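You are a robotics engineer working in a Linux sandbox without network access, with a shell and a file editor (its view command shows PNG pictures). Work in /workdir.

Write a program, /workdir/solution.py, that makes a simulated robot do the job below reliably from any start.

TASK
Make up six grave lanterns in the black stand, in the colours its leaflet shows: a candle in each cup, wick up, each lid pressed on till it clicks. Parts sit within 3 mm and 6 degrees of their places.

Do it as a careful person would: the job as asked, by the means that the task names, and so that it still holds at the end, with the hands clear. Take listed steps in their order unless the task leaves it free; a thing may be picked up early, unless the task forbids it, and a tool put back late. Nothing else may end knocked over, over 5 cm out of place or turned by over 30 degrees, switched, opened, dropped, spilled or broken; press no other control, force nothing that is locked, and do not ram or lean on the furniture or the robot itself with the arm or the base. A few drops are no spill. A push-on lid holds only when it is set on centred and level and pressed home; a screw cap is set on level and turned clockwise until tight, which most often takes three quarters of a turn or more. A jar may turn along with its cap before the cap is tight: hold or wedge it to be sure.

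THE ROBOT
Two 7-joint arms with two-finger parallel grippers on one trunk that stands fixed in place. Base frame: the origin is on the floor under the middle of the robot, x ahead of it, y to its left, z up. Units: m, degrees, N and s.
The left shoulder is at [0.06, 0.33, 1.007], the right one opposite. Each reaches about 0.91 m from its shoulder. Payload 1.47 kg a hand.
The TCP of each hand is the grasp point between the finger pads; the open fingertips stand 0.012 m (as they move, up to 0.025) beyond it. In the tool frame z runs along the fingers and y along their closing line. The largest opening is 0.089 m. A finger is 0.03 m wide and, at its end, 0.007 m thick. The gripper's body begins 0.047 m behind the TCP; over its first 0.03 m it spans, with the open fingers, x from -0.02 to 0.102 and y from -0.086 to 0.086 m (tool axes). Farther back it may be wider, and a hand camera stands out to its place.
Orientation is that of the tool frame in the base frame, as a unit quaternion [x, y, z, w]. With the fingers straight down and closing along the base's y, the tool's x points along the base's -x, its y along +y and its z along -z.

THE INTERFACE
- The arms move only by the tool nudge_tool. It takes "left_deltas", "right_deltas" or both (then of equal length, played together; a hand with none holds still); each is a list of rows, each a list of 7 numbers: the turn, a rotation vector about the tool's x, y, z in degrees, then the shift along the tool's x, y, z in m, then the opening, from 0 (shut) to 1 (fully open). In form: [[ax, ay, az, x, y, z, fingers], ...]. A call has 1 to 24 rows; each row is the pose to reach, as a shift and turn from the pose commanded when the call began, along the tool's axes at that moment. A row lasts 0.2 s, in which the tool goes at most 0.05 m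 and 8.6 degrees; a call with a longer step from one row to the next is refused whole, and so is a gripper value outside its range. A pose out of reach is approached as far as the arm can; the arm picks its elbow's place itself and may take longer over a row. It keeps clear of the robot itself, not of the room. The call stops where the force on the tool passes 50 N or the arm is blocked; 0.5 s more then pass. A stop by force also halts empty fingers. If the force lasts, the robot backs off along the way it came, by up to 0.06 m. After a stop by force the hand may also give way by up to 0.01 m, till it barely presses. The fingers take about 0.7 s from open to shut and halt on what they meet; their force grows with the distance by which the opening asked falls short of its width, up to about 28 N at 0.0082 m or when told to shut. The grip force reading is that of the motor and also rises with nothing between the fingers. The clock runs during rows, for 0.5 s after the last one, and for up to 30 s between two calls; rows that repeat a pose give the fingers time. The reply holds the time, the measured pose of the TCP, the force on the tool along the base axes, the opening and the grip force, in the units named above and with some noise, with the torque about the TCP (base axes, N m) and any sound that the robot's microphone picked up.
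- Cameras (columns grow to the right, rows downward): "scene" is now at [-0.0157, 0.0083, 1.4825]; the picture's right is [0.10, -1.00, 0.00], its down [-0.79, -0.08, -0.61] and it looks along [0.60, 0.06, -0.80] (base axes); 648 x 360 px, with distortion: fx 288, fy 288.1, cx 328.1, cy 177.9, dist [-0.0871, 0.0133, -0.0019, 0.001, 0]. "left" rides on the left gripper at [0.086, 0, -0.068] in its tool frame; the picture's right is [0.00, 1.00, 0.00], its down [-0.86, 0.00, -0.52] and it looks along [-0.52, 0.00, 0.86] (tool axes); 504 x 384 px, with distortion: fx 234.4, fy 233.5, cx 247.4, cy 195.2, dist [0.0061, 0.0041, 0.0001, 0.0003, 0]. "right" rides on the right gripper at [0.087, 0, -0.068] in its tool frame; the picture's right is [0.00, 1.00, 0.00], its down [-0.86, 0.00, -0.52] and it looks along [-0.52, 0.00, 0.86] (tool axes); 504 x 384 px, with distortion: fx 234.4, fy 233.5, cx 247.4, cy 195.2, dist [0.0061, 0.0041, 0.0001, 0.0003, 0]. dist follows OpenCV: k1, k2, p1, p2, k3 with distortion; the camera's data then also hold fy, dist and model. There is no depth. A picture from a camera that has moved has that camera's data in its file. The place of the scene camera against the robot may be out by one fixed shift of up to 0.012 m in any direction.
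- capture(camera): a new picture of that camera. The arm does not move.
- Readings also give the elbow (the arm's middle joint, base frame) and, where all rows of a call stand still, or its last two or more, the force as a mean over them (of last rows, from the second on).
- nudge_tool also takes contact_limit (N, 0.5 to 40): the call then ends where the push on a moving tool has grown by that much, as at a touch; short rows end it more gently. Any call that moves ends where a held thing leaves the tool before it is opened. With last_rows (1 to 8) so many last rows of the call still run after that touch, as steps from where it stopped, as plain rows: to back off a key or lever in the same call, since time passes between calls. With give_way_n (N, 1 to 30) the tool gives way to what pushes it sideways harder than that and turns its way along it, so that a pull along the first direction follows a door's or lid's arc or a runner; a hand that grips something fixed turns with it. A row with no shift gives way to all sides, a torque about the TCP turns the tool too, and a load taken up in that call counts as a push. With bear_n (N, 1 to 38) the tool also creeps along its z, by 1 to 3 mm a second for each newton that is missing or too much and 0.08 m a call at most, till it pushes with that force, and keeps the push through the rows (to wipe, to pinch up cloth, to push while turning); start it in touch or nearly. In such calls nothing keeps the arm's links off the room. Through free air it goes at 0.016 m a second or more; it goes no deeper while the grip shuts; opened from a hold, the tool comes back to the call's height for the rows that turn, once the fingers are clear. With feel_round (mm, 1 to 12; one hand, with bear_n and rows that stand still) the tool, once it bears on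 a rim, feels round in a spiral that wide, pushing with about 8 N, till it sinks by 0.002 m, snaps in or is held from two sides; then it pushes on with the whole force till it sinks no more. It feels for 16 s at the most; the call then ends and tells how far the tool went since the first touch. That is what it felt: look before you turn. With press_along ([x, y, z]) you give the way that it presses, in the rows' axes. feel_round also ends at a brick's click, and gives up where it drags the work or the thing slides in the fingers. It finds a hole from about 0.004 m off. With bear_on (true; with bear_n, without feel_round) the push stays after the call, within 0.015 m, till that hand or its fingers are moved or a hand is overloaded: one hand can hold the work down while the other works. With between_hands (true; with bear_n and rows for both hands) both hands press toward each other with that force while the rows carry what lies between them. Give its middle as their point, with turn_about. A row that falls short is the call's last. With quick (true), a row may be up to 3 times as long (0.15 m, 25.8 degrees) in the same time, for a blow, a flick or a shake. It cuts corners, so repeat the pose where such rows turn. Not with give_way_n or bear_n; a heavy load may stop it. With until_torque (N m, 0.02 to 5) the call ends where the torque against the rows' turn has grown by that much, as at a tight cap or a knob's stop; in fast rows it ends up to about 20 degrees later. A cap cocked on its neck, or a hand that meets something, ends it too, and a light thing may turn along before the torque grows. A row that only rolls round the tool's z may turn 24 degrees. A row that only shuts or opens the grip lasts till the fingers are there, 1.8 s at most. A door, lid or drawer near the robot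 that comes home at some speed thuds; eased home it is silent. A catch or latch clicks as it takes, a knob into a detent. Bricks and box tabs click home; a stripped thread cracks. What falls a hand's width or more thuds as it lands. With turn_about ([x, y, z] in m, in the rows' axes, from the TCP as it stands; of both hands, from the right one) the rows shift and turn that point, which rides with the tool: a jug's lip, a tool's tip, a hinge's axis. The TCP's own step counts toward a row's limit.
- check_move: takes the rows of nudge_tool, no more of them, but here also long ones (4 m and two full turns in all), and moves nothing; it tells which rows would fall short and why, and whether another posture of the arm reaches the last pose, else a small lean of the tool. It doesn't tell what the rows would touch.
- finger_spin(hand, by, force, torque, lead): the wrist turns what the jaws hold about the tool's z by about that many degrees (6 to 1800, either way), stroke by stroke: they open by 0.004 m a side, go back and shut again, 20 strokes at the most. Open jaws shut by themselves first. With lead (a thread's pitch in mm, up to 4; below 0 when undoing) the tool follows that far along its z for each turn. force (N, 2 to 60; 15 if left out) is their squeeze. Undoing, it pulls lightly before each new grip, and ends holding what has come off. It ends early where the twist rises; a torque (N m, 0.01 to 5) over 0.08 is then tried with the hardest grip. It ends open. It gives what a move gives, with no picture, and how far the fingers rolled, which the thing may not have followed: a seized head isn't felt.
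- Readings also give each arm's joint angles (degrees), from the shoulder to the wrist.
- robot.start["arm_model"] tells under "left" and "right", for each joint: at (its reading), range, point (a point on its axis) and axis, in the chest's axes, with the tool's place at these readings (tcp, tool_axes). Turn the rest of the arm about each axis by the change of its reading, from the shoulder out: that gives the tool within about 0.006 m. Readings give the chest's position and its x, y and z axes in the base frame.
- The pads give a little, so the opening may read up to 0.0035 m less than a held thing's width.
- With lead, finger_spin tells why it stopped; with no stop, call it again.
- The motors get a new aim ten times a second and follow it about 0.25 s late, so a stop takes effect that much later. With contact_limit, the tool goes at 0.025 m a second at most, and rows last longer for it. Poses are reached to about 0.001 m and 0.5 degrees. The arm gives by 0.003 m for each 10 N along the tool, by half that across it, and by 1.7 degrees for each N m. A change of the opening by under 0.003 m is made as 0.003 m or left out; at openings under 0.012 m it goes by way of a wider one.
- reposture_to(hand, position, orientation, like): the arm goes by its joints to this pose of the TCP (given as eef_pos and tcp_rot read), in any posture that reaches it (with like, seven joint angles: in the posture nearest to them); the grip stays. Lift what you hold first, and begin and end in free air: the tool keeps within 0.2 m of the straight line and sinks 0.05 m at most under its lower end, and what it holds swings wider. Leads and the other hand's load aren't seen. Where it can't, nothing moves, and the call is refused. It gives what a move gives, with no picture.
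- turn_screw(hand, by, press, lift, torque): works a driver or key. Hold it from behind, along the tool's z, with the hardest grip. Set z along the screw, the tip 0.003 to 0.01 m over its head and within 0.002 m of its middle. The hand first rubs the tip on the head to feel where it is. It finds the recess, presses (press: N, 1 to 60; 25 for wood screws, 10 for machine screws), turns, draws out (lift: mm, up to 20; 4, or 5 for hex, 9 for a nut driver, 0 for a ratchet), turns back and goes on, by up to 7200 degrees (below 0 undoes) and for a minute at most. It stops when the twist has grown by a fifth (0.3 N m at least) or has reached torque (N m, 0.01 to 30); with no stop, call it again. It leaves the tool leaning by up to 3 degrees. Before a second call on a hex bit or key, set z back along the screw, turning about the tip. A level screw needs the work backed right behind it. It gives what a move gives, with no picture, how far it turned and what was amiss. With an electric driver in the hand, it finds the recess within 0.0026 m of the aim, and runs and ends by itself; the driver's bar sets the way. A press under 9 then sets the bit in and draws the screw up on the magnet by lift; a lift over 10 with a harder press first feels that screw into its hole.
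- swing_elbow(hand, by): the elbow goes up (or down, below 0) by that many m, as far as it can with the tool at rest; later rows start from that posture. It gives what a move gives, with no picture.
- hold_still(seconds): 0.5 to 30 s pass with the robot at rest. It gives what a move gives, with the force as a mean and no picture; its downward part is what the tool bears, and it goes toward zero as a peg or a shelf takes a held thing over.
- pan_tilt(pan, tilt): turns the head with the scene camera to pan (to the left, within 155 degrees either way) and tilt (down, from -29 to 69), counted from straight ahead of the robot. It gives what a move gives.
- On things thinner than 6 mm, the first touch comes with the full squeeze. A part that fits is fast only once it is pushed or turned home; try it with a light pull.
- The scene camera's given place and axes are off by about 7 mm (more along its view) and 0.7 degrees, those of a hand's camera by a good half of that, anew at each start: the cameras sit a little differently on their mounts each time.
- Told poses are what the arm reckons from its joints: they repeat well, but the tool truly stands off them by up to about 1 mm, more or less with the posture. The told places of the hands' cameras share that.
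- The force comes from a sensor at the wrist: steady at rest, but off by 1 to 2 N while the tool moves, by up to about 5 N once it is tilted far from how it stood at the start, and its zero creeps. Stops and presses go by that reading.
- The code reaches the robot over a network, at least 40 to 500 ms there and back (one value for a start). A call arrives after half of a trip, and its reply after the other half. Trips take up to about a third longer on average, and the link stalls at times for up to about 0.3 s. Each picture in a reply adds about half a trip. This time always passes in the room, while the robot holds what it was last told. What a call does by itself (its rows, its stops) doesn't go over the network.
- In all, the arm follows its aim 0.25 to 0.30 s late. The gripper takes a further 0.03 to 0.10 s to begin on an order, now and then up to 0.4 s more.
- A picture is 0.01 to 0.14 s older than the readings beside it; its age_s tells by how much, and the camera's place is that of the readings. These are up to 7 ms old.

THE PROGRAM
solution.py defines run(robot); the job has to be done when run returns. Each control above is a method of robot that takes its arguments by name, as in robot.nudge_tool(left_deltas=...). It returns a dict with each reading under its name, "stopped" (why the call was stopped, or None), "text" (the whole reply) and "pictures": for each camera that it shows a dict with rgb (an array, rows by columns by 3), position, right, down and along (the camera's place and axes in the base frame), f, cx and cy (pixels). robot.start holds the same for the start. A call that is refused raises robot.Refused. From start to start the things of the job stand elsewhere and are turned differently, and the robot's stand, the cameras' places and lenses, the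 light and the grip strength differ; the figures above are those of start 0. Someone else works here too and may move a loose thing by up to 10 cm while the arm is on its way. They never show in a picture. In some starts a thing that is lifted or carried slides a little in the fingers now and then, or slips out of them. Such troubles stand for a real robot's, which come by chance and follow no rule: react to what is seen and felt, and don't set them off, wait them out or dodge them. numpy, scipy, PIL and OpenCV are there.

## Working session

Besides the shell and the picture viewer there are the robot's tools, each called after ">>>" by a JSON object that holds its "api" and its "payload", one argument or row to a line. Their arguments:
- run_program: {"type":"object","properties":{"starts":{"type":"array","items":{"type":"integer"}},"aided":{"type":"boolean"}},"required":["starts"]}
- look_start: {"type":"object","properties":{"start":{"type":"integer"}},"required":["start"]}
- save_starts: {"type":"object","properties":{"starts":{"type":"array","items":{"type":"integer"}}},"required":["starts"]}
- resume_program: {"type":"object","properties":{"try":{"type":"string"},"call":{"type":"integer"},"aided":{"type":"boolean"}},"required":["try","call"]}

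Start 0 reads:
time: 0.0
left_eef_pos: [0.3606, 0.1525, 1.0942]
left_tcp_rot: [0.0, 1.0, 0.0, 0.0]
left_contact_force: [0.0, 0.0, 0.0]
left_torque: [0.0, 0.0, 0.0]
left_opening: 0.0888
left_gripper_force: 0.0
left_joint angles: [63.7, -28.0, -24.8, 119.7, -11.3, 86.2, -137.8]
left_elbow: [0.037, 0.425, 1.2882]
right_eef_pos: [0.5761, -0.2954, 1.0053]
right_tcp_rot: [0.0, 1.0, 0.0, 0.001]
right_contact_force: [0.0, 0.0, 0.0]
right_torque: [0.0, 0.0, 0.0]
right_opening: 0.0888
right_gripper_force: 0.1
right_joint angles: [116.6, -46.1, -85.8, 97.9, -46.0, 87.5, -144.7]
right_elbow: [0.2001, -0.4931, 1.213]
chest position: [0.0002, -0.0, 1.0069]
chest axes: [[1.0, 0.0002, 0.0], [-0.0002, 1.0, 0.0], [0.0, 0.0, 1.0]]
head pan, tilt: [5.5, 52.7]
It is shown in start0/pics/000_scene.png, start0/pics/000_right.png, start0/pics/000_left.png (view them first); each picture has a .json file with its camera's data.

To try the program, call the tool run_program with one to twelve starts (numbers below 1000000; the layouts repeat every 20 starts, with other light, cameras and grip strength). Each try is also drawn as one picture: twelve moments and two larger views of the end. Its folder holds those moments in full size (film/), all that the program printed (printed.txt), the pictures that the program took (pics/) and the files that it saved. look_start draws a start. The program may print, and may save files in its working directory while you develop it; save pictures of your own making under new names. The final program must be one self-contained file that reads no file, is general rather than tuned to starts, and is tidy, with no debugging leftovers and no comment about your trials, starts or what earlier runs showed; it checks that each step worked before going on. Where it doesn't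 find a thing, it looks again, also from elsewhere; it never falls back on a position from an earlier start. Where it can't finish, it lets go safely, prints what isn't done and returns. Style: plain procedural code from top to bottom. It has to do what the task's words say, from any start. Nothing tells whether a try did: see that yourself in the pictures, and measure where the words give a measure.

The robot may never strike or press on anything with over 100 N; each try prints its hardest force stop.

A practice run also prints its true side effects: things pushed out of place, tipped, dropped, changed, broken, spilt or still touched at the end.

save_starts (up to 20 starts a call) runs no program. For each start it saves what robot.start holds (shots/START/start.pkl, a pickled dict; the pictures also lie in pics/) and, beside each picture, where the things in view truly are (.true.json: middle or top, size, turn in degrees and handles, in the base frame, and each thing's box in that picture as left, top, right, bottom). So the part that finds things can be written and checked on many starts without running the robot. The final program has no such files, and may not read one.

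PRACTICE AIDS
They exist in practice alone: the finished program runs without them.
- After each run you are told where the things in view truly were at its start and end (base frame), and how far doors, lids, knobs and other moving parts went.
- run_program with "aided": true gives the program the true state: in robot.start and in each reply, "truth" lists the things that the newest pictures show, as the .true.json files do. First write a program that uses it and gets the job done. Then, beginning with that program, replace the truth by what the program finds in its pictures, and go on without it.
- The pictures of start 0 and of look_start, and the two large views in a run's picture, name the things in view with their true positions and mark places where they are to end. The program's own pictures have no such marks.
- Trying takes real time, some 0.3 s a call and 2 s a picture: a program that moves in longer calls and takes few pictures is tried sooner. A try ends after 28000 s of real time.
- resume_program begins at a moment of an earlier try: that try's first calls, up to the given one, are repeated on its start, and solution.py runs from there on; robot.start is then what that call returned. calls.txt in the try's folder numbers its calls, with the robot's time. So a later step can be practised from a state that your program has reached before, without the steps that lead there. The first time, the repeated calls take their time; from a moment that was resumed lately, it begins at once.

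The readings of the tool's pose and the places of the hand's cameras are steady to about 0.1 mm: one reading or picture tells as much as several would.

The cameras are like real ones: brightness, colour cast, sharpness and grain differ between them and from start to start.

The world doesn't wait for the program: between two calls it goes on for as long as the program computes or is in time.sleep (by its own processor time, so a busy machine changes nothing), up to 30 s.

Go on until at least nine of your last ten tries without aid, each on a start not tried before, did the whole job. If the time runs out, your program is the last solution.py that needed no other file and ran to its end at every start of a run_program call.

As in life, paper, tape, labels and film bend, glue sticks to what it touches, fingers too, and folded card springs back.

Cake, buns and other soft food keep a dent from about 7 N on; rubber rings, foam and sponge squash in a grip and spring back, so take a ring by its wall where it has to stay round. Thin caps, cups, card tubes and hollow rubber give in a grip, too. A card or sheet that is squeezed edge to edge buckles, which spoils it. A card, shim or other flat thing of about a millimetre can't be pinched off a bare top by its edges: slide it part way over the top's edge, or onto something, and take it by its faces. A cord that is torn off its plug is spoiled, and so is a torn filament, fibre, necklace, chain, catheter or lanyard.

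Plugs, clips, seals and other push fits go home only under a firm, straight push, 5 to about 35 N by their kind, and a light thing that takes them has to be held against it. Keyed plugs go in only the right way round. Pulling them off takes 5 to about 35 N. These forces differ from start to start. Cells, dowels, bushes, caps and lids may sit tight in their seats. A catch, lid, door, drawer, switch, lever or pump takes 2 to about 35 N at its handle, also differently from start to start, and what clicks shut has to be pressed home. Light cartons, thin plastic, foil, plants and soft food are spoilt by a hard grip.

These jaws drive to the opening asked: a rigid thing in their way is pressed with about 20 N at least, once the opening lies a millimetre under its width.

```bash
cd /workdir; ls -laR . | head -50; cat start0/pics/*.json; nproc; free -g
```

```text
.:
total 16
drwxr-xr-x  4 agent agent 4096 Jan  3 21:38 .
drwxr-xr-x 22 root  root  4096 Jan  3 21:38 ..
drwxr-xr-x  2 agent agent 4096 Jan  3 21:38 pics
drwxr-xr-x  3 agent agent 4096 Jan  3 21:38 start0

./pics:
total 8
drwxr-xr-x 2 agent agent 4096 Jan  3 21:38 .
drwxr-xr-x 4 agent agent 4096 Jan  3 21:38 ..

./start0:
total 12
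drwxr-xr-x 3 agent agent 4096 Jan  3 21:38 .
drwxr-xr-x 4 agent agent 4096 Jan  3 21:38 ..
drwxr-xr-x 2 agent agent 4096 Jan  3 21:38 pics

./start0/pics:
total 944
drwxr-xr-x 2 agent agent   4096 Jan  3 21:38 .
drwxr-xr-x 3 agent agent   4096 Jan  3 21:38 ..
-rw-r--r-- 1 agent agent    272 Jan  1  1970 000_left.json
-rw-r--r-- 1 agent agent 332529 Jan  1  1970 000_left.png
-rw-r--r-- 1 agent agent    274 Jan  1  1970 000_right.json
-rw-r--r-- 1 agent agent 268981 Jan  1  1970 000_right.png
-rw-r--r-- 1 agent agent    275 Jan  1  1970 000_scene.json
-rw-r--r-- 1 agent agent 339609 Jan  1  1970 000_scene.png
{"position": [0.2739, 0.1525, 1.1614], "right": [-0.0012, 1.0, -0.0018], "down": [0.857, 0.0019, 0.5152], "along": [0.5152, -0.0009, -0.857], "f": 234.4, "cx": 247.4, "cy": 195.2, "fy": 233.5, "dist": [0.0061, 0.0041, 0.0001, 0.0003, 0], "model": "radial", "age_s": 0.117}{"position": [0.4894, -0.2944, 1.0731], "right": [-0.001, 1.0, -0.0012], "down": [0.8562, 0.0015, 0.5167], "along": [0.5167, -0.0005, -0.8562], "f": 234.4, "cx": 247.4, "cy": 195.2, "fy": 233.5, "dist": [0.0061, 0.0041, 0.0001, 0.0003, 0], "model": "radial", "age_s": 0.109}{"position": [-0.0157, 0.0083, 1.4825], "right": [0.0959, -0.9954, 0.0], "down": [-0.792, -0.0763, -0.6058], "along": [0.603, 0.0581, -0.7956], "f": 288.0, "cx": 328.1, "cy": 177.9, "fy": 288.1, "dist": [-0.0871, 0.0133, -0.0019, 0.001, 0], "model": "radial", "age_s": 0.136}2
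               total        used        free      shared  buff/cache   available
Mem:               3           0           3           0           0           3
Swap:              0           0           0
```

View /workdir/start0/pics/000_scene.png

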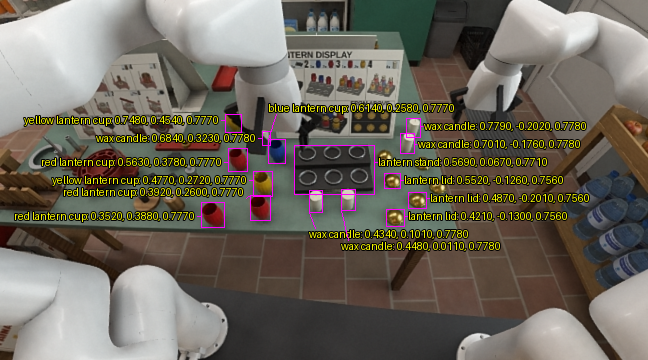

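View /workdir/start0/pics/000_right.png

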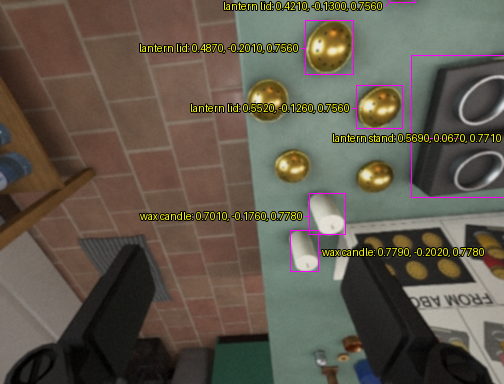

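View /workdir/start0/pics/000_left.png

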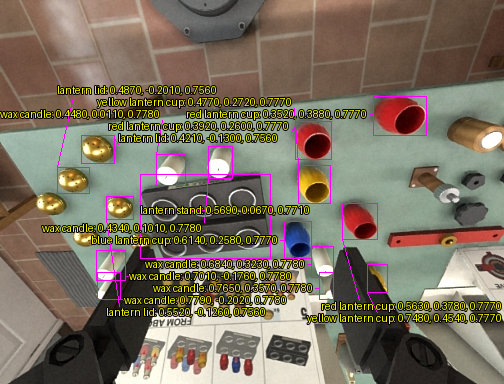

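>>> {"api": "save_starts", "payload": {
  "starts": [0,1,2,3,4,5,6,7,8,9,10,11,12,13,14,15,16,17,18,19]
}}

```text
shots/0: start.pkl, pics/000_scene.true.json, pics/000_right.true.json, pics/000_left.true.json
shots/1: start.pkl, pics/000_scene.true.json, pics/000_right.true.json, pics/000_left.true.json
shots/2: start.pkl, pics/000_scene.true.json, pics/000_right.true.json, pics/000_left.true.json
shots/3: start.pkl, pics/000_scene.true.json, pics/000_right.true.json, pics/000_left.true.json
shots/4: start.pkl, pics/000_scene.true.json, pics/000_right.true.json, pics/000_left.true.json
shots/5: start.pkl, pics/000_scene.true.json, pics/000_right.true.json, pics/000_left.true.json
shots/6: start.pkl, pics/000_scene.true.json, pics/000_right.true.json, pics/000_left.true.json
shots/7: start.pkl, pics/000_scene.true.json, pics/000_right.true.json, pics/000_left.true.json
shots/8: start.pkl, pics/000_scene.true.json, pics/000_right.true.json, pics/000_left.true.json
shots/9: start.pkl, pics/000_scene.true.json, pics/000_right.true.json, pics/000_left.true.json
shots/10: start.pkl, pics/000_scene.true.json, pics/000_right.true.json, pics/000_left.true.json
shots/11: start.pkl, pics/000_scene.true.json, pics/000_right.true.json, pics/000_left.true.json
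shots/12: start.pkl, pics/000_scene.true.json, pics/000_right.true.json, pics/000_left.true.json
shots/13: start.pkl, pics/000_scene.true.json, pics/000_right.true.json, pics/000_left.true.json
shots/14: start.pkl, pics/000_scene.true.json, pics/000_right.true.json, pics/000_left.true.json
shots/15: start.pkl, pics/000_scene.true.json, pics/000_right.true.json, pics/000_left.true.json
shots/16: start.pkl, pics/000_scene.true.json, pics/000_right.true.json, pics/000_left.true.json
shots/17: start.pkl, pics/000_scene.true.json, pics/000_right.true.json, pics/000_left.true.json
shots/18: start.pkl, pics/000_scene.true.json, pics/000_right.true.json, pics/000_left.true.json
shots/19: start.pkl, pics/000_scene.true.json, pics/000_right.true.json, pics/000_left.true.json
```

```bash
cd /workdir; ls -la shots/0 shots/0/pics; cat shots/0/pics/000_scene.true.json; echo; python3 -c "
import pickle
d=pickle.load(open('shots/0/start.pkl','rb'))
for k,v in d.items():
    if k=='pictures':
        for c,p in v.items(): print(c,{a:(b.shape if hasattr(b,'shape') else b) for a,b in p.items()})
    else: print(k,':',v)
"; python3 -V; pip list 2>/dev/null
```

```text
shots/0:
total 1836
drwxr-xr-x  3 agent agent    4096 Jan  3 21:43 .
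drwxr-xr-x 22 agent agent    4096 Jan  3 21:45 ..
drwxr-xr-x  2 agent agent    4096 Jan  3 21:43 pics
-rw-r--r--  1 agent agent 1866116 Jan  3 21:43 start.pkl

shots/0/pics:
total 932
drwxr-xr-x 2 agent agent   4096 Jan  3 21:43 .
drwxr-xr-x 3 agent agent   4096 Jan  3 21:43 ..
-rw-r--r-- 1 agent agent    272 Jan  1  1970 000_left.json
-rw-r--r-- 1 agent agent 321762 Jan  1  1970 000_left.png
-rw-r--r-- 1 agent agent   2796 Jan  1  1970 000_left.true.json
-rw-r--r-- 1 agent agent    274 Jan  1  1970 000_right.json
-rw-r--r-- 1 agent agent 269294 Jan  1  1970 000_right.png
-rw-r--r-- 1 agent agent   2505 Jan  1  1970 000_right.true.json
-rw-r--r-- 1 agent agent    275 Jan  1  1970 000_scene.json
-rw-r--r-- 1 agent agent 326583 Jan  1  1970 000_scene.png
-rw-r--r-- 1 agent agent   2773 Jan  1  1970 000_scene.true.json
{"time_s": 0.0, "things": [{"name": "lantern stand", "centre": [0.569, 0.067, 0.771], "size": [0.244, 0.16, 0.058], "yaw": -81.0, "tilt": 0, "foot_top_z": [0.742, 0.8], "box": [294, 145, 374, 194]}, {"name": "red lantern cup", "centre": [0.352, 0.388, 0.777], "size": [0.054, 0.054, 0.07], "yaw": -88.0, "tilt": 0, "foot_top_z": [0.742, 0.812], "box": [201, 202, 224, 227]}, {"name": "wax candle", "centre": [0.765, 0.357, 0.778], "size": [0.036, 0.036, 0.072], "yaw": 83.0, "tilt": 0, "foot_top_z": [0.742, 0.814]}, {"name": "blue lantern cup", "centre": [0.614, 0.258, 0.777], "size": [0.054, 0.054, 0.07], "yaw": -8.0, "tilt": 0, "foot_top_z": [0.742, 0.812], "box": [268, 139, 285, 163]}, {"name": "wax candle", "centre": [0.684, 0.323, 0.778], "size": [0.036, 0.036, 0.072], "yaw": -95.0, "tilt": 0, "foot_top_z": [0.742, 0.814], "box": [262, 131, 270, 145]}, {"name": "red lantern cup", "centre": [0.392, 0.26, 0.777], "size": [0.054, 0.054, 0.07], "yaw": -159.0, "tilt":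 0, "foot_top_z": [0.742, 0.812], "box": [250, 195, 270, 220]}, {"name": "wax candle", "centre": [0.779, -0.202, 0.778], "size": [0.036, 0.036, 0.072], "yaw": 83.0, "tilt": 0, "foot_top_z": [0.742, 0.814], "box": [406, 118, 420, 137]}, {"name": "yellow lantern cup", "centre": [0.477, 0.272, 0.777], "size": [0.054, 0.054, 0.07], "yaw": -79.0, "tilt": 0, "foot_top_z": [0.742, 0.812], "box": [253, 171, 272, 196]}, {"name": "wax candle", "centre": [0.701, -0.176, 0.778], "size": [0.036, 0.036, 0.072], "yaw": 18.0, "tilt": 0, "foot_top_z": [0.742, 0.814], "box": [400, 133, 414, 153]}, {"name": "red lantern cup", "centre": [0.563, 0.378, 0.777], "size": [0.054, 0.054, 0.07], "yaw": 69.0, "tilt": 0, "foot_top_z": [0.742, 0.812], "box": [228, 148, 247, 171]}, {"name": "wax candle", "centre": [0.434, 0.101, 0.778], "size": [0.036, 0.036, 0.072], "yaw": 1.0, "tilt": 0, "foot_top_z": [0.742, 0.814], "box": [309, 190, 322, 212]}, {"name": "yellow lantern cup", "centre": [0.748, 0.454, 0.777], "size": [0.054, 0.054, 0.07], "yaw": 164.0, "tilt": 0, "foot_top_z": [0.742, 0.812], "box": [225, 114, 241, 132]}, {"name": "wax candle", "centre": [0.448, 0.011, 0.778], "size": [0.036, 0.036, 0.072], "yaw": -170.0, "tilt": 0, "foot_top_z": [0.742, 0.814], "box": [341, 189, 355, 210]}, {"name": "lantern lid", "centre": [0.421, -0.13, 0.756], "size": [0.051, 0.051, 0.028], "yaw": 6.0, "tilt": 0, "foot_top_z": [0.742, 0.77], "box": [386, 209, 404, 226]}, {"name": "lantern lid", "centre": [0.487, -0.201, 0.756], "size": [0.051, 0.051, 0.028], "yaw": 8.0, "tilt": 0, "foot_top_z": [0.742, 0.77], "box": [408, 192, 426, 208]}, {"name": "lantern lid", "centre": [0.552, -0.126, 0.756], "size": [0.051, 0.051, 0.028], "yaw": 4.0, "tilt": 0, "foot_top_z": [0.742, 0.77], "box": [384, 173, 400, 188]}]}
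stopped : None
text : time: 0.0
left_eef_pos: [0.3606, 0.1525, 1.0942]
left_tcp_rot: [0.0, 1.0, 0.0, 0.0]
left_contact_force: [0.0, 0.0, 0.0]
left_torque: [0.0, 0.0, 0.0]
left_opening: 0.0888
left_gripper_force: 0.0
left_joint angles: [63.7, -28.0, -24.8, 119.7, -11.3, 86.2, -137.8]
left_elbow: [0.037, 0.425, 1.2882]
right_eef_pos: [0.5761, -0.2954, 1.0053]
right_tcp_rot: [0.0, 1.0, 0.0, 0.001]
right_contact_force: [0.0, 0.0, 0.0]
right_torque: [0.0, 0.0, 0.0]
right_opening: 0.0888
right_gripper_force: 0.1
right_joint angles: [116.6, -46.1, -85.8, 97.9, -46.0, 87.5, -144.7]
right_elbow: [0.2001, -0.4931, 1.213]
chest position: [0.0002, -0.0, 1.0069]
chest axes: [[1.0, 0.0002, 0.0], [-0.0002, 1.0, 0.0], [0.0, 0.0, 1.0]]
head pan, tilt: [5.5, 52.7]
time : 0.0
left_eef_pos : [0.3606, 0.1525, 1.0942]
left_tcp_rot : [0.0, 1.0, 0.0, 0.0]
left_contact_force : [0.0, 0.0, 0.0]
left_torque : [0.0, 0.0, 0.0]
left_opening : 0.0888
left_gripper_force : 0.0
left_joint angles : [63.7, -28.0, -24.8, 119.7, -11.3, 86.2, -137.8]
left_elbow : [0.037, 0.425, 1.2882]
right_eef_pos : [0.5761, -0.2954, 1.0053]
right_tcp_rot : [0.0, 1.0, 0.0, 0.001]
right_contact_force : [0.0, 0.0, 0.0]
right_torque : [0.0, 0.0, 0.0]
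right_opening : 0.0888
right_gripper_force : 0.1
right_joint angles : [116.6, -46.1, -85.8, 97.9, -46.0, 87.5, -144.7]
right_elbow : [0.2001, -0.4931, 1.213]
chest position : [0.0002, -0.0, 1.0069]
chest axes : [[1.0, 0.0002, 0.0], [-0.0002, 1.0, 0.0], [0.0, 0.0, 1.0]]
head pan, tilt : [5.5, 52.7]
scene {'position': (3,), 'right': (3,), 'down': (3,), 'along': (3,), 'f': 288.0, 'cx': 328.1, 'cy': 177.9, 'fy': 288.1, 'dist': (5,), 'model': 'radial', 'age_s': 0.136, 'rgb': (360, 648, 3)}
right {'position': (3,), 'right': (3,), 'down': (3,), 'along': (3,), 'f': 234.4, 'cx': 247.4, 'cy': 195.2, 'fy': 233.5, 'dist': (5,), 'model': 'radial', 'age_s': 0.109, 'rgb': (384, 504, 3)}
left {'position': (3,), 'right': (3,), 'down': (3,), 'along': (3,), 'f': 234.4, 'cx': 247.4, 'cy': 195.2, 'fy': 233.5, 'dist': (5,), 'model': 'radial', 'age_s': 0.117, 'rgb': (384, 504, 3)}
arm_model : {'left': {'at': [63.66, -28.02, -24.83, 119.66, -11.35, 86.21, -137.79], 'range': [[-175.0, 175.0], [-116.0, 118.0], [-175.0, 175.0], [-3.0, 181.0], [-175.0, 175.0], [-95.0, 178.0], [-175.0, 175.0]], 'point': [[0.06, 0.33, 0.0], [0.06, 0.33, 0.0], [-0.0011, 0.4534, 0.2587], [0.0374, 0.4255, 0.281], [0.3045, 0.2038, 0.3341], [0.3045, 0.2038, 0.3341], [0.3607, 0.1527, 0.2371]], 'axis': [[0.0, 0.0, -1.0], [0.8962, 0.4436, 0.0], [0.2084, -0.421, -0.8828], [0.6488, 0.7349, -0.1973], [-0.7391, 0.6703, 0.0663], [0.6718, 0.7408, -0.001], [0.0008, 0.0007, 1.0]], 'slides': [False, False, False, False, False, False, False], 'tcp': [0.3606, 0.1526, 0.0873], 'tool_axes': [[-1.0, 0.0, 0.0008], [0.0, 1.0, -0.0007], [-0.0008, -0.0007, -1.0]]}, 'right': {'at': [116.65, -46.1, -85.79, 97.94, -46.03, 87.47, -144.7], 'range': [[-175.0, 175.0], [-116.0, 118.0], [-175.0, 175.0], [-3.0, 181.0], [-175.0, 175.0], [-95.0, 178.0],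 [-175.0, 175.0]], 'point': [[0.06, -0.33, 0.0], [0.06, -0.33, 0.0], [0.1547, -0.5187, 0.2032], [0.2003, -0.4928, 0.2059], [0.5137, -0.3394, 0.2449], [0.5137, -0.3394, 0.2449], [0.5759, -0.2955, 0.148]], 'axis': [[0.0, 0.0, 1.0], [-0.8938, -0.4485, 0.0], [0.3232, -0.644, 0.6934], [-0.3758, 0.5851, 0.7186], [0.8156, 0.577, -0.0433], [-0.5776, 0.8163, -0.0005], [0.001, 0.0001, -1.0]], 'slides': [False, False, False, False, False, False, False], 'tcp': [0.576, -0.2954, -0.0018], 'tool_axes': [[-1.0, 0.0003, -0.001], [0.0003, 1.0, 0.0001], [0.001, 0.0001, -1.0]]}}
Python 3.13.15
```

>>> {"api": "look_start", "payload": {
  "start": 1
}}

```text
time: 0.0
left_eef_pos: [0.4303, 0.172, 1.0652]
left_tcp_rot: [0.0, 1.0, 0.0, 0.001]
left_contact_force: [0.0, 0.0, 0.0]
left_torque: [0.0, 0.0, 0.0]
left_opening: 0.0888
left_gripper_force: 0.1
left_joint angles: [73.5, -21.4, -41.9, 116.0, -14.3, 80.5, -144.0]
left_elbow: [0.0741, 0.4072, 1.2941]
right_eef_pos: [0.4306, -0.1699, 1.0732]
right_tcp_rot: [0.0, 1.0, 0.0, 0.0]
right_contact_force: [0.0, 0.0, 0.0]
right_torque: [0.0, 0.0, 0.0]
right_opening: 0.0888
right_gripper_force: 0.0
right_joint angles: [65.5, -18.6, -35.5, 114.5, -10.8, 81.0, -146.8]
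right_elbow: [0.0661, -0.3911, 1.298]
chest position: [-0.0, 0.0, 1.0072]
chest axes: [[1.0, -0.0004, 0.0], [0.0004, 1.0, 0.0], [0.0, 0.0, 1.0]]
head pan, tilt: [10.4, 51.0]
pictures: runs/002_start1/pics/000_scene.png, runs/002_start1/pics/000_right.png, runs/002_start1/pics/000_left.png
```

```bash
cd /workdir; mkdir -p tmp; cat > mont.py <<'E'
import sys,cv2,numpy as np
def mont(files,out,cols,scale=1.0):
    ims=[cv2.imread(f) if isinstance(f,str) else f for f in files]
    ims=[cv2.resize(i,None,fx=scale,fy=scale,interpolation=cv2.INTER_CUBIC) for i in ims]
    h=max(i.shape[0] for i in ims);w=max(i.shape[1] for i in ims)
    rows=(len(ims)+cols-1)//cols
    M=np.zeros((rows*h,cols*w,3),np.uint8)
    for k,i in enumerate(ims):
        M[(k//cols)*h:(k//cols)*h+i.shape[0],(k%cols)*w:(k%cols)*w+i.shape[1]]=i
        if isinstance(files[k],str): cv2.putText(M,files[k][-28:],((k%cols)*w+3,(k//cols)*h+12),0,0.4,(0,255,255),1)
    cv2.imwrite(out,M)
if __name__=='__main__':
    mont(sys.argv[4:],sys.argv[1],int(sys.argv[2]),float(sys.argv[3]))
E
python3 mont.py tmp/a.png 3 1 shots/{0,1,2,3,4,5,6,7,8}/pics/000_scene.png; python3 mont.py tmp/b.png 3 1 shots/{9,10,11,12,13,14,15,16,17,18,19}/pics/000_scene.png
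python3 - <<'E'
import json
for s in range(20):
    T={}
    for c in ['scene','left','right']:
        for t in json.load(open(f'shots/{s}/pics/000_{c}.true.json'))['things']:
            T[(t['name'],tuple(t['centre']))]=t
    from collections import Counter
    print(s,dict(Counter(k[0] for k in T)))
    seen=set()
    for k,t in T.items():
        n=t['name'].split()[-1]
        if (n,t['tilt']) not in seen:
            seen.add((n,t['tilt'])); print('    ',{a:b for a,b in t.items() if a!='box'})
E
```

```text
0 {'lantern stand': 1, 'red lantern cup': 3, 'wax candle': 6, 'blue lantern cup': 1, 'yellow lantern cup': 2, 'lantern lid': 3}
     {'name': 'lantern stand', 'centre': [0.569, 0.067, 0.771], 'size': [0.244, 0.16, 0.058], 'yaw': -81.0, 'tilt': 0, 'foot_top_z': [0.742, 0.8]}
     {'name': 'red lantern cup', 'centre': [0.352, 0.388, 0.777], 'size': [0.054, 0.054, 0.07], 'yaw': -88.0, 'tilt': 0, 'foot_top_z': [0.742, 0.812]}
     {'name': 'wax candle', 'centre': [0.765, 0.357, 0.778], 'size': [0.036, 0.036, 0.072], 'yaw': 83.0, 'tilt': 0, 'foot_top_z': [0.742, 0.814]}
     {'name': 'lantern lid', 'centre': [0.421, -0.13, 0.756], 'size': [0.051, 0.051, 0.028], 'yaw': 6.0, 'tilt': 0, 'foot_top_z': [0.742, 0.77]}
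1 {'lantern stand': 1, 'red lantern cup': 3, 'wax candle': 6, 'blue lantern cup': 1, 'yellow lantern cup': 2, 'lantern lid': 3}
     {'name': 'lantern stand', 'centre': [0.628, 0.06, 0.773], 'size': [0.244, 0.16, 0.058], 'yaw': -91.0, 'tilt': 0, 'foot_top_z': [0.744, 0.802]}
     {'name': 'red lantern cup', 'centre': [0.5, 0.464, 0.779], 'size': [0.054, 0.054, 0.07], 'yaw': -5.0, 'tilt': 0, 'foot_top_z': [0.744, 0.814]}
     {'name': 'wax candle', 'centre': [0.781, 0.395, 0.78], 'size': [0.036, 0.036, 0.072], 'yaw': -91.0, 'tilt': 0, 'foot_top_z': [0.744, 0.816]}
     {'name': 'lantern lid', 'centre': [0.439, -0.075, 0.758], 'size': [0.051, 0.051, 0.028], 'yaw': 43.0, 'tilt': 0, 'foot_top_z': [0.744, 0.772]}
2 {'lantern stand': 1, 'red lantern cup': 3, 'wax candle': 6, 'blue lantern cup': 1, 'yellow lantern cup': 2, 'lantern lid': 3}
     {'name': 'lantern stand', 'centre': [0.633, 0.089, 0.766], 'size': [0.244, 0.16, 0.058], 'yaw': -94.0, 'tilt': 0, 'foot_top_z': [0.737, 0.795]}
     {'name': 'red lantern cup', 'centre': [0.483, 0.357, 0.772], 'size': [0.054, 0.054, 0.07], 'yaw': -118.0, 'tilt': 0, 'foot_top_z': [0.737, 0.807]}
     {'name': 'wax candle', 'centre': [0.608, 0.358, 0.773], 'size': [0.036, 0.036, 0.072], 'yaw': -96.0, 'tilt': 0, 'foot_top_z': [0.737, 0.809]}
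     {'name': 'lantern lid', 'centre': [0.466, 0.132, 0.751], 'size': [0.051, 0.051, 0.028], 'yaw': -178.0, 'tilt': 0, 'foot_top_z': [0.737, 0.765]}
3 {'lantern stand': 1, 'red lantern cup': 3, 'wax candle': 6, 'blue lantern cup': 1, 'yellow lantern cup': 2, 'lantern lid': 3}
     {'name': 'lantern stand', 'centre': [0.581, -0.086, 0.778], 'size': [0.244, 0.16, 0.058], 'yaw': -96.0, 'tilt': 0, 'foot_top_z': [0.749, 0.807]}
     {'name': 'red lantern cup', 'centre': [0.557, 0.276, 0.784], 'size': [0.054, 0.054, 0.07], 'yaw': -13.0, 'tilt': 0, 'foot_top_z': [0.749, 0.819]}
     {'name': 'wax candle', 'centre': [0.717, 0.224, 0.785], 'size': [0.036, 0.036, 0.072], 'yaw': -13.0, 'tilt': 0, 'foot_top_z': [0.749, 0.821]}
     {'name': 'lantern lid', 'centre': [0.455, -0.379, 0.763], 'size': [0.051, 0.051, 0.028], 'yaw': -10.0, 'tilt': 0, 'foot_top_z': [0.749, 0.777]}
4 {'lantern stand': 1, 'red lantern cup': 3, 'wax candle': 6, 'blue lantern cup': 1, 'yellow lantern cup': 2, 'lantern lid': 3}
     {'name': 'lantern stand', 'centre': [0.608, 0.042, 0.763], 'size': [0.244, 0.16, 0.058], 'yaw': -93.0, 'tilt': 0, 'foot_top_z': [0.734, 0.792]}
     {'name': 'red lantern cup', 'centre': [0.489, 0.428, 0.769], 'size': [0.054, 0.054, 0.07], 'yaw': -26.0, 'tilt': 0, 'foot_top_z': [0.734, 0.804]}
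     {'name': 'wax candle', 'centre': [0.578, 0.407, 0.77], 'size': [0.036, 0.036, 0.072], 'yaw': -54.0, 'tilt': 0, 'foot_top_z': [0.734, 0.806]}
     {'name': 'lantern lid', 'centre': [0.43, -0.145, 0.748], 'size': [0.051, 0.051, 0.028], 'yaw': 160.0, 'tilt': 0, 'foot_top_z': [0.734, 0.762]}
5 {'lantern stand': 1, 'red lantern cup': 3, 'wax candle': 6, 'blue lantern cup': 1, 'yellow lantern cup': 2, 'lantern lid': 3}
     {'name': 'lantern stand', 'centre': [0.664, -0.02, 0.764], 'size': [0.244, 0.16, 0.058], 'yaw': -89.0, 'tilt': 0, 'foot_top_z': [0.735, 0.793]}
     {'name': 'red lantern cup', 'centre': [0.688, 0.356, 0.77], 'size': [0.054, 0.054, 0.07], 'yaw': -159.0, 'tilt': 0, 'foot_top_z': [0.735, 0.805]}
     {'name': 'wax candle', 'centre': [0.737, 0.244, 0.771], 'size': [0.036, 0.036, 0.072], 'yaw': -4.0, 'tilt': 0, 'foot_top_z': [0.735, 0.807]}
     {'name': 'lantern lid', 'centre': [0.477, -0.183, 0.749], 'size': [0.051, 0.051, 0.028], 'yaw': -104.0, 'tilt': 0, 'foot_top_z': [0.735, 0.763]}
6 {'lantern stand': 1, 'red lantern cup': 3, 'wax candle': 6, 'blue lantern cup': 1, 'yellow lantern cup': 2, 'lantern lid': 3}
     {'name': 'lantern stand', 'centre': [0.634, 0.029, 0.768], 'size': [0.244, 0.16, 0.058], 'yaw': -101.0, 'tilt': 0, 'foot_top_z': [0.739, 0.797]}
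     {'name': 'red lantern cup', 'centre': [0.457, 0.282, 0.774], 'size': [0.054, 0.054, 0.07], 'yaw': 99.0, 'tilt': 0, 'foot_top_z': [0.739, 0.809]}
     {'name': 'wax candle', 'centre': [0.806, 0.309, 0.775], 'size': [0.036, 0.036, 0.072], 'yaw': -65.0, 'tilt': 0, 'foot_top_z': [0.739, 0.811]}
     {'name': 'lantern lid', 'centre': [0.458, -0.144, 0.753], 'size': [0.051, 0.051, 0.028], 'yaw': 66.0, 'tilt': 0, 'foot_top_z': [0.739, 0.767]}
7 {'lantern stand': 1, 'red lantern cup': 3, 'wax candle': 6, 'blue lantern cup': 1, 'yellow lantern cup': 2, 'lantern lid': 3}
     {'name': 'lantern stand', 'centre': [0.629, 0.034, 0.769], 'size': [0.244, 0.16, 0.058], 'yaw': -107.0, 'tilt': 0, 'foot_top_z': [0.74, 0.798]}
     {'name': 'red lantern cup', 'centre': [0.527, 0.319, 0.775], 'size': [0.054, 0.054, 0.07], 'yaw': -91.0, 'tilt': 0, 'foot_top_z': [0.74, 0.81]}
     {'name': 'wax candle', 'centre': [0.827, 0.297, 0.776], 'size': [0.036, 0.036, 0.072], 'yaw': 41.0, 'tilt': 0, 'foot_top_z': [0.74, 0.812]}
     {'name': 'lantern lid', 'centre': [0.46, -0.137, 0.754], 'size': [0.051, 0.051, 0.028], 'yaw': -108.0, 'tilt': 0, 'foot_top_z': [0.74, 0.768]}
8 {'lantern stand': 1, 'red lantern cup': 3, 'wax candle': 6, 'blue lantern cup': 1, 'yellow lantern cup': 2, 'lantern lid': 3}
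     {'name': 'lantern stand', 'centre': [0.654, 0.017, 0.765], 'size': [0.244, 0.16, 0.058], 'yaw': -91.0, 'tilt': 0, 'foot_top_z': [0.736, 0.794]}
     {'name': 'red lantern cup', 'centre': [0.42, 0.349, 0.771], 'size': [0.054, 0.054, 0.07], 'yaw': -64.0, 'tilt': 0, 'foot_top_z': [0.736, 0.806]}
     {'name': 'wax candle', 'centre': [0.542, 0.231, 0.772], 'size': [0.036, 0.036, 0.072], 'yaw': 136.0, 'tilt': 0, 'foot_top_z': [0.736, 0.808]}
     {'name': 'lantern lid', 'centre': [0.463, -0.192, 0.75], 'size': [0.051, 0.051, 0.028], 'yaw': -117.0, 'tilt': 0, 'foot_top_z': [0.736, 0.764]}
9 {'lantern stand': 1, 'red lantern cup': 3, 'wax candle': 6, 'blue lantern cup': 1, 'yellow lantern cup': 2, 'lantern lid': 3}
     {'name': 'lantern stand', 'centre': [0.615, 0.087, 0.774], 'size': [0.244, 0.16, 0.058], 'yaw': -88.0, 'tilt': 0, 'foot_top_z': [0.745, 0.803]}
     {'name': 'red lantern cup', 'centre': [0.453, 0.488, 0.78], 'size': [0.054, 0.054, 0.07], 'yaw': -137.0, 'tilt': 0, 'foot_top_z': [0.745, 0.815]}
     {'name': 'wax candle', 'centre': [0.613, 0.247, 0.781], 'size': [0.036, 0.036, 0.072], 'yaw': 155.0, 'tilt': 0, 'foot_top_z': [0.745, 0.817]}
     {'name': 'lantern lid', 'centre': [0.481, -0.117, 0.759], 'size': [0.051, 0.051, 0.028], 'yaw': 95.0, 'tilt': 0, 'foot_top_z': [0.745, 0.773]}
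10 {'lantern stand': 1, 'red lantern cup': 3, 'wax candle': 6, 'blue lantern cup': 1, 'yellow lantern cup': 2, 'lantern lid': 3}
     {'name': 'lantern stand', 'centre': [0.657, 0.149, 0.774], 'size': [0.244, 0.16, 0.058], 'yaw': -91.0, 'tilt': 0, 'foot_top_z': [0.745, 0.803]}
     {'name': 'red lantern cup', 'centre': [0.53, 0.429, 0.78], 'size': [0.054, 0.054, 0.07], 'yaw': -105.0, 'tilt': 0, 'foot_top_z': [0.745, 0.815]}
     {'name': 'wax candle', 'centre': [0.725, 0.442, 0.781], 'size': [0.036, 0.036, 0.072], 'yaw': -135.0, 'tilt': 0, 'foot_top_z': [0.745, 0.817]}
     {'name': 'lantern lid', 'centre': [0.497, 0.055, 0.759], 'size': [0.051, 0.051, 0.028], 'yaw': -15.0, 'tilt': 0, 'foot_top_z': [0.745, 0.773]}
11 {'lantern stand': 1, 'red lantern cup': 3, 'wax candle': 6, 'blue lantern cup': 1, 'yellow lantern cup': 2, 'lantern lid': 3}
     {'name': 'lantern stand', 'centre': [0.655, -0.01, 0.771], 'size': [0.244, 0.16, 0.058], 'yaw': -83.0, 'tilt': 0, 'foot_top_z': [0.742, 0.8]}
     {'name': 'red lantern cup', 'centre': [0.717, 0.276, 0.777], 'size': [0.054, 0.054, 0.07], 'yaw': 138.0, 'tilt': 0, 'foot_top_z': [0.742, 0.812]}
     {'name': 'wax candle', 'centre': [0.48, 0.325, 0.778], 'size': [0.036, 0.036, 0.072], 'yaw': -141.0, 'tilt': 0, 'foot_top_z': [0.742, 0.814]}
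     {'name': 'lantern lid', 'centre': [0.466, -0.184, 0.756], 'size': [0.051, 0.051, 0.028], 'yaw': -102.0, 'tilt': 0, 'foot_top_z': [0.742, 0.77]}
12 {'lantern stand': 1, 'red lantern cup': 3, 'wax candle': 6, 'blue lantern cup': 1, 'yellow lantern cup': 2, 'lantern lid': 3}
     {'name': 'lantern stand', 'centre': [0.642, 0.093, 0.776], 'size': [0.244, 0.16, 0.058], 'yaw': -87.0, 'tilt': 0, 'foot_top_z': [0.747, 0.805]}
     {'name': 'red lantern cup', 'centre': [0.82, 0.452, 0.782], 'size': [0.054, 0.054, 0.07], 'yaw': -174.0, 'tilt': 0, 'foot_top_z': [0.747, 0.817]}
     {'name': 'wax candle', 'centre': [0.742, 0.361, 0.783], 'size': [0.036, 0.036, 0.072], 'yaw': 152.0, 'tilt': 0, 'foot_top_z': [0.747, 0.819]}
     {'name': 'lantern lid', 'centre': [0.465, -0.056, 0.761], 'size': [0.051, 0.051, 0.028], 'yaw': -128.0, 'tilt': 0, 'foot_top_z': [0.747, 0.775]}
13 {'lantern stand': 1, 'red lantern cup': 3, 'wax candle': 6, 'blue lantern cup': 1, 'yellow lantern cup': 2, 'lantern lid': 3}
     {'name': 'lantern stand', 'centre': [0.629, 0.1, 0.763], 'size': [0.244, 0.16, 0.058], 'yaw': -85.0, 'tilt': 0, 'foot_top_z': [0.734, 0.792]}
     {'name': 'red lantern cup', 'centre': [0.464, 0.361, 0.769], 'size': [0.054, 0.054, 0.07], 'yaw': -96.0, 'tilt': 0, 'foot_top_z': [0.734, 0.804]}
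     {'name': 'wax candle', 'centre': [0.675, 0.412, 0.77], 'size': [0.036, 0.036, 0.072], 'yaw': -17.0, 'tilt': 0, 'foot_top_z': [0.734, 0.806]}
     {'name': 'lantern lid', 'centre': [0.479, 0.001, 0.748], 'size': [0.051, 0.051, 0.028], 'yaw': 152.0, 'tilt': 0, 'foot_top_z': [0.734, 0.762]}
14 {'lantern stand': 1, 'red lantern cup': 3, 'wax candle': 6, 'blue lantern cup': 1, 'yellow lantern cup': 2, 'lantern lid': 3}
     {'name': 'lantern stand', 'centre': [0.634, -0.072, 0.767], 'size': [0.244, 0.16, 0.058], 'yaw': -89.0, 'tilt': 0, 'foot_top_z': [0.738, 0.796]}
     {'name': 'red lantern cup', 'centre': [0.466, 0.297, 0.773], 'size': [0.054, 0.054, 0.07], 'yaw': 173.0, 'tilt': 0, 'foot_top_z': [0.738, 0.808]}
     {'name': 'wax candle', 'centre': [0.815, 0.215, 0.774], 'size': [0.036, 0.036, 0.072], 'yaw': 93.0, 'tilt': 0, 'foot_top_z': [0.738, 0.81]}
     {'name': 'lantern lid', 'centre': [0.429, -0.213, 0.752], 'size': [0.051, 0.051, 0.028], 'yaw': -75.0, 'tilt': 0, 'foot_top_z': [0.738, 0.766]}
15 {'lantern stand': 1, 'red lantern cup': 3, 'wax candle': 6, 'blue lantern cup': 1, 'yellow lantern cup': 2, 'lantern lid': 3}
     {'name': 'lantern stand', 'centre': [0.626, 0.084, 0.773], 'size': [0.244, 0.16, 0.058], 'yaw': -85.0, 'tilt': 0, 'foot_top_z': [0.744, 0.802]}
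     {'name': 'red lantern cup', 'centre': [0.461, 0.499, 0.779], 'size': [0.054, 0.054, 0.07], 'yaw': 52.0, 'tilt': 0, 'foot_top_z': [0.744, 0.814]}
     {'name': 'wax candle', 'centre': [0.85, 0.361, 0.78], 'size': [0.036, 0.036, 0.072], 'yaw': -152.0, 'tilt': 0, 'foot_top_z': [0.744, 0.816]}
     {'name': 'lantern lid', 'centre': [0.477, 0.089, 0.758], 'size': [0.051, 0.051, 0.028], 'yaw': -40.0, 'tilt': 0, 'foot_top_z': [0.744, 0.772]}
16 {'lantern stand': 1, 'red lantern cup': 3, 'blue lantern cup': 1, 'wax candle': 5, 'yellow lantern cup': 2, 'lantern lid': 4}
     {'name': 'lantern stand', 'centre': [0.564, 0.009, 0.765], 'size': [0.244, 0.16, 0.058], 'yaw': -84.0, 'tilt': 0, 'foot_top_z': [0.736, 0.794]}
     {'name': 'red lantern cup', 'centre': [0.421, 0.348, 0.771], 'size': [0.054, 0.054, 0.07], 'yaw': 13.0, 'tilt': 0, 'foot_top_z': [0.736, 0.806]}
     {'name': 'wax candle', 'centre': [0.669, 0.254, 0.772], 'size': [0.036, 0.036, 0.072], 'yaw': -59.0, 'tilt': 0, 'foot_top_z': [0.736, 0.808]}
     {'name': 'lantern lid', 'centre': [0.534, -0.197, 0.75], 'size': [0.051, 0.051, 0.028], 'yaw': -39.0, 'tilt': 0, 'foot_top_z': [0.736, 0.764]}
17 {'lantern stand': 1, 'red lantern cup': 3, 'wax candle': 6, 'blue lantern cup': 1, 'yellow lantern cup': 2, 'lantern lid': 3}
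     {'name': 'lantern stand', 'centre': [0.65, 0.013, 0.764], 'size': [0.244, 0.16, 0.058], 'yaw': -88.0, 'tilt': 0, 'foot_top_z': [0.735, 0.793]}
     {'name': 'red lantern cup', 'centre': [0.447, 0.188, 0.769], 'size': [0.054, 0.054, 0.07], 'yaw': -83.0, 'tilt': 0, 'foot_top_z': [0.734, 0.804]}
     {'name': 'wax candle', 'centre': [0.541, 0.302, 0.77], 'size': [0.036, 0.036, 0.072], 'yaw': 62.0, 'tilt': 0, 'foot_top_z': [0.734, 0.806]}
     {'name': 'lantern lid', 'centre': [0.467, -0.18, 0.748], 'size': [0.051, 0.051, 0.028], 'yaw': 91.0, 'tilt': 0, 'foot_top_z': [0.734, 0.762]}
18 {'lantern stand': 1, 'red lantern cup': 3, 'wax candle': 6, 'blue lantern cup': 1, 'yellow lantern cup': 2, 'lantern lid': 3}
     {'name': 'lantern stand', 'centre': [0.66, 0.074, 0.759], 'size': [0.244, 0.16, 0.058], 'yaw': -87.0, 'tilt': 0, 'foot_top_z': [0.73, 0.788]}
     {'name': 'red lantern cup', 'centre': [0.481, 0.313, 0.765], 'size': [0.054, 0.054, 0.07], 'yaw': -26.0, 'tilt': 0, 'foot_top_z': [0.73, 0.8]}
     {'name': 'wax candle', 'centre': [0.736, 0.38, 0.766], 'size': [0.036, 0.036, 0.072], 'yaw': -131.0, 'tilt': 0, 'foot_top_z': [0.73, 0.802]}
     {'name': 'lantern lid', 'centre': [0.473, -0.086, 0.744], 'size': [0.051, 0.051, 0.028], 'yaw': -128.0, 'tilt': 0, 'foot_top_z': [0.73, 0.758]}
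19 {'lantern stand': 1, 'red lantern cup': 3, 'wax candle': 6, 'blue lantern cup': 1, 'yellow lantern cup': 2, 'lantern lid': 3}
     {'name': 'lantern stand', 'centre': [0.586, 0.048, 0.768], 'size': [0.244, 0.16, 0.058], 'yaw': 89.0, 'tilt': 0, 'foot_top_z': [0.739, 0.797]}
     {'name': 'red lantern cup', 'centre': [0.779, 0.403, 0.774], 'size': [0.054, 0.054, 0.07], 'yaw': -95.0, 'tilt': 0, 'foot_top_z': [0.739, 0.809]}
     {'name': 'wax candle', 'centre': [0.619, 0.433, 0.775], 'size': [0.036, 0.036, 0.072], 'yaw': -4.0, 'tilt': 0, 'foot_top_z': [0.739, 0.811]}
     {'name': 'lantern lid', 'centre': [0.426, -0.123, 0.753], 'size': [0.051, 0.051, 0.028], 'yaw': 5.0, 'tilt': 0, 'foot_top_z': [0.739, 0.767]}
```

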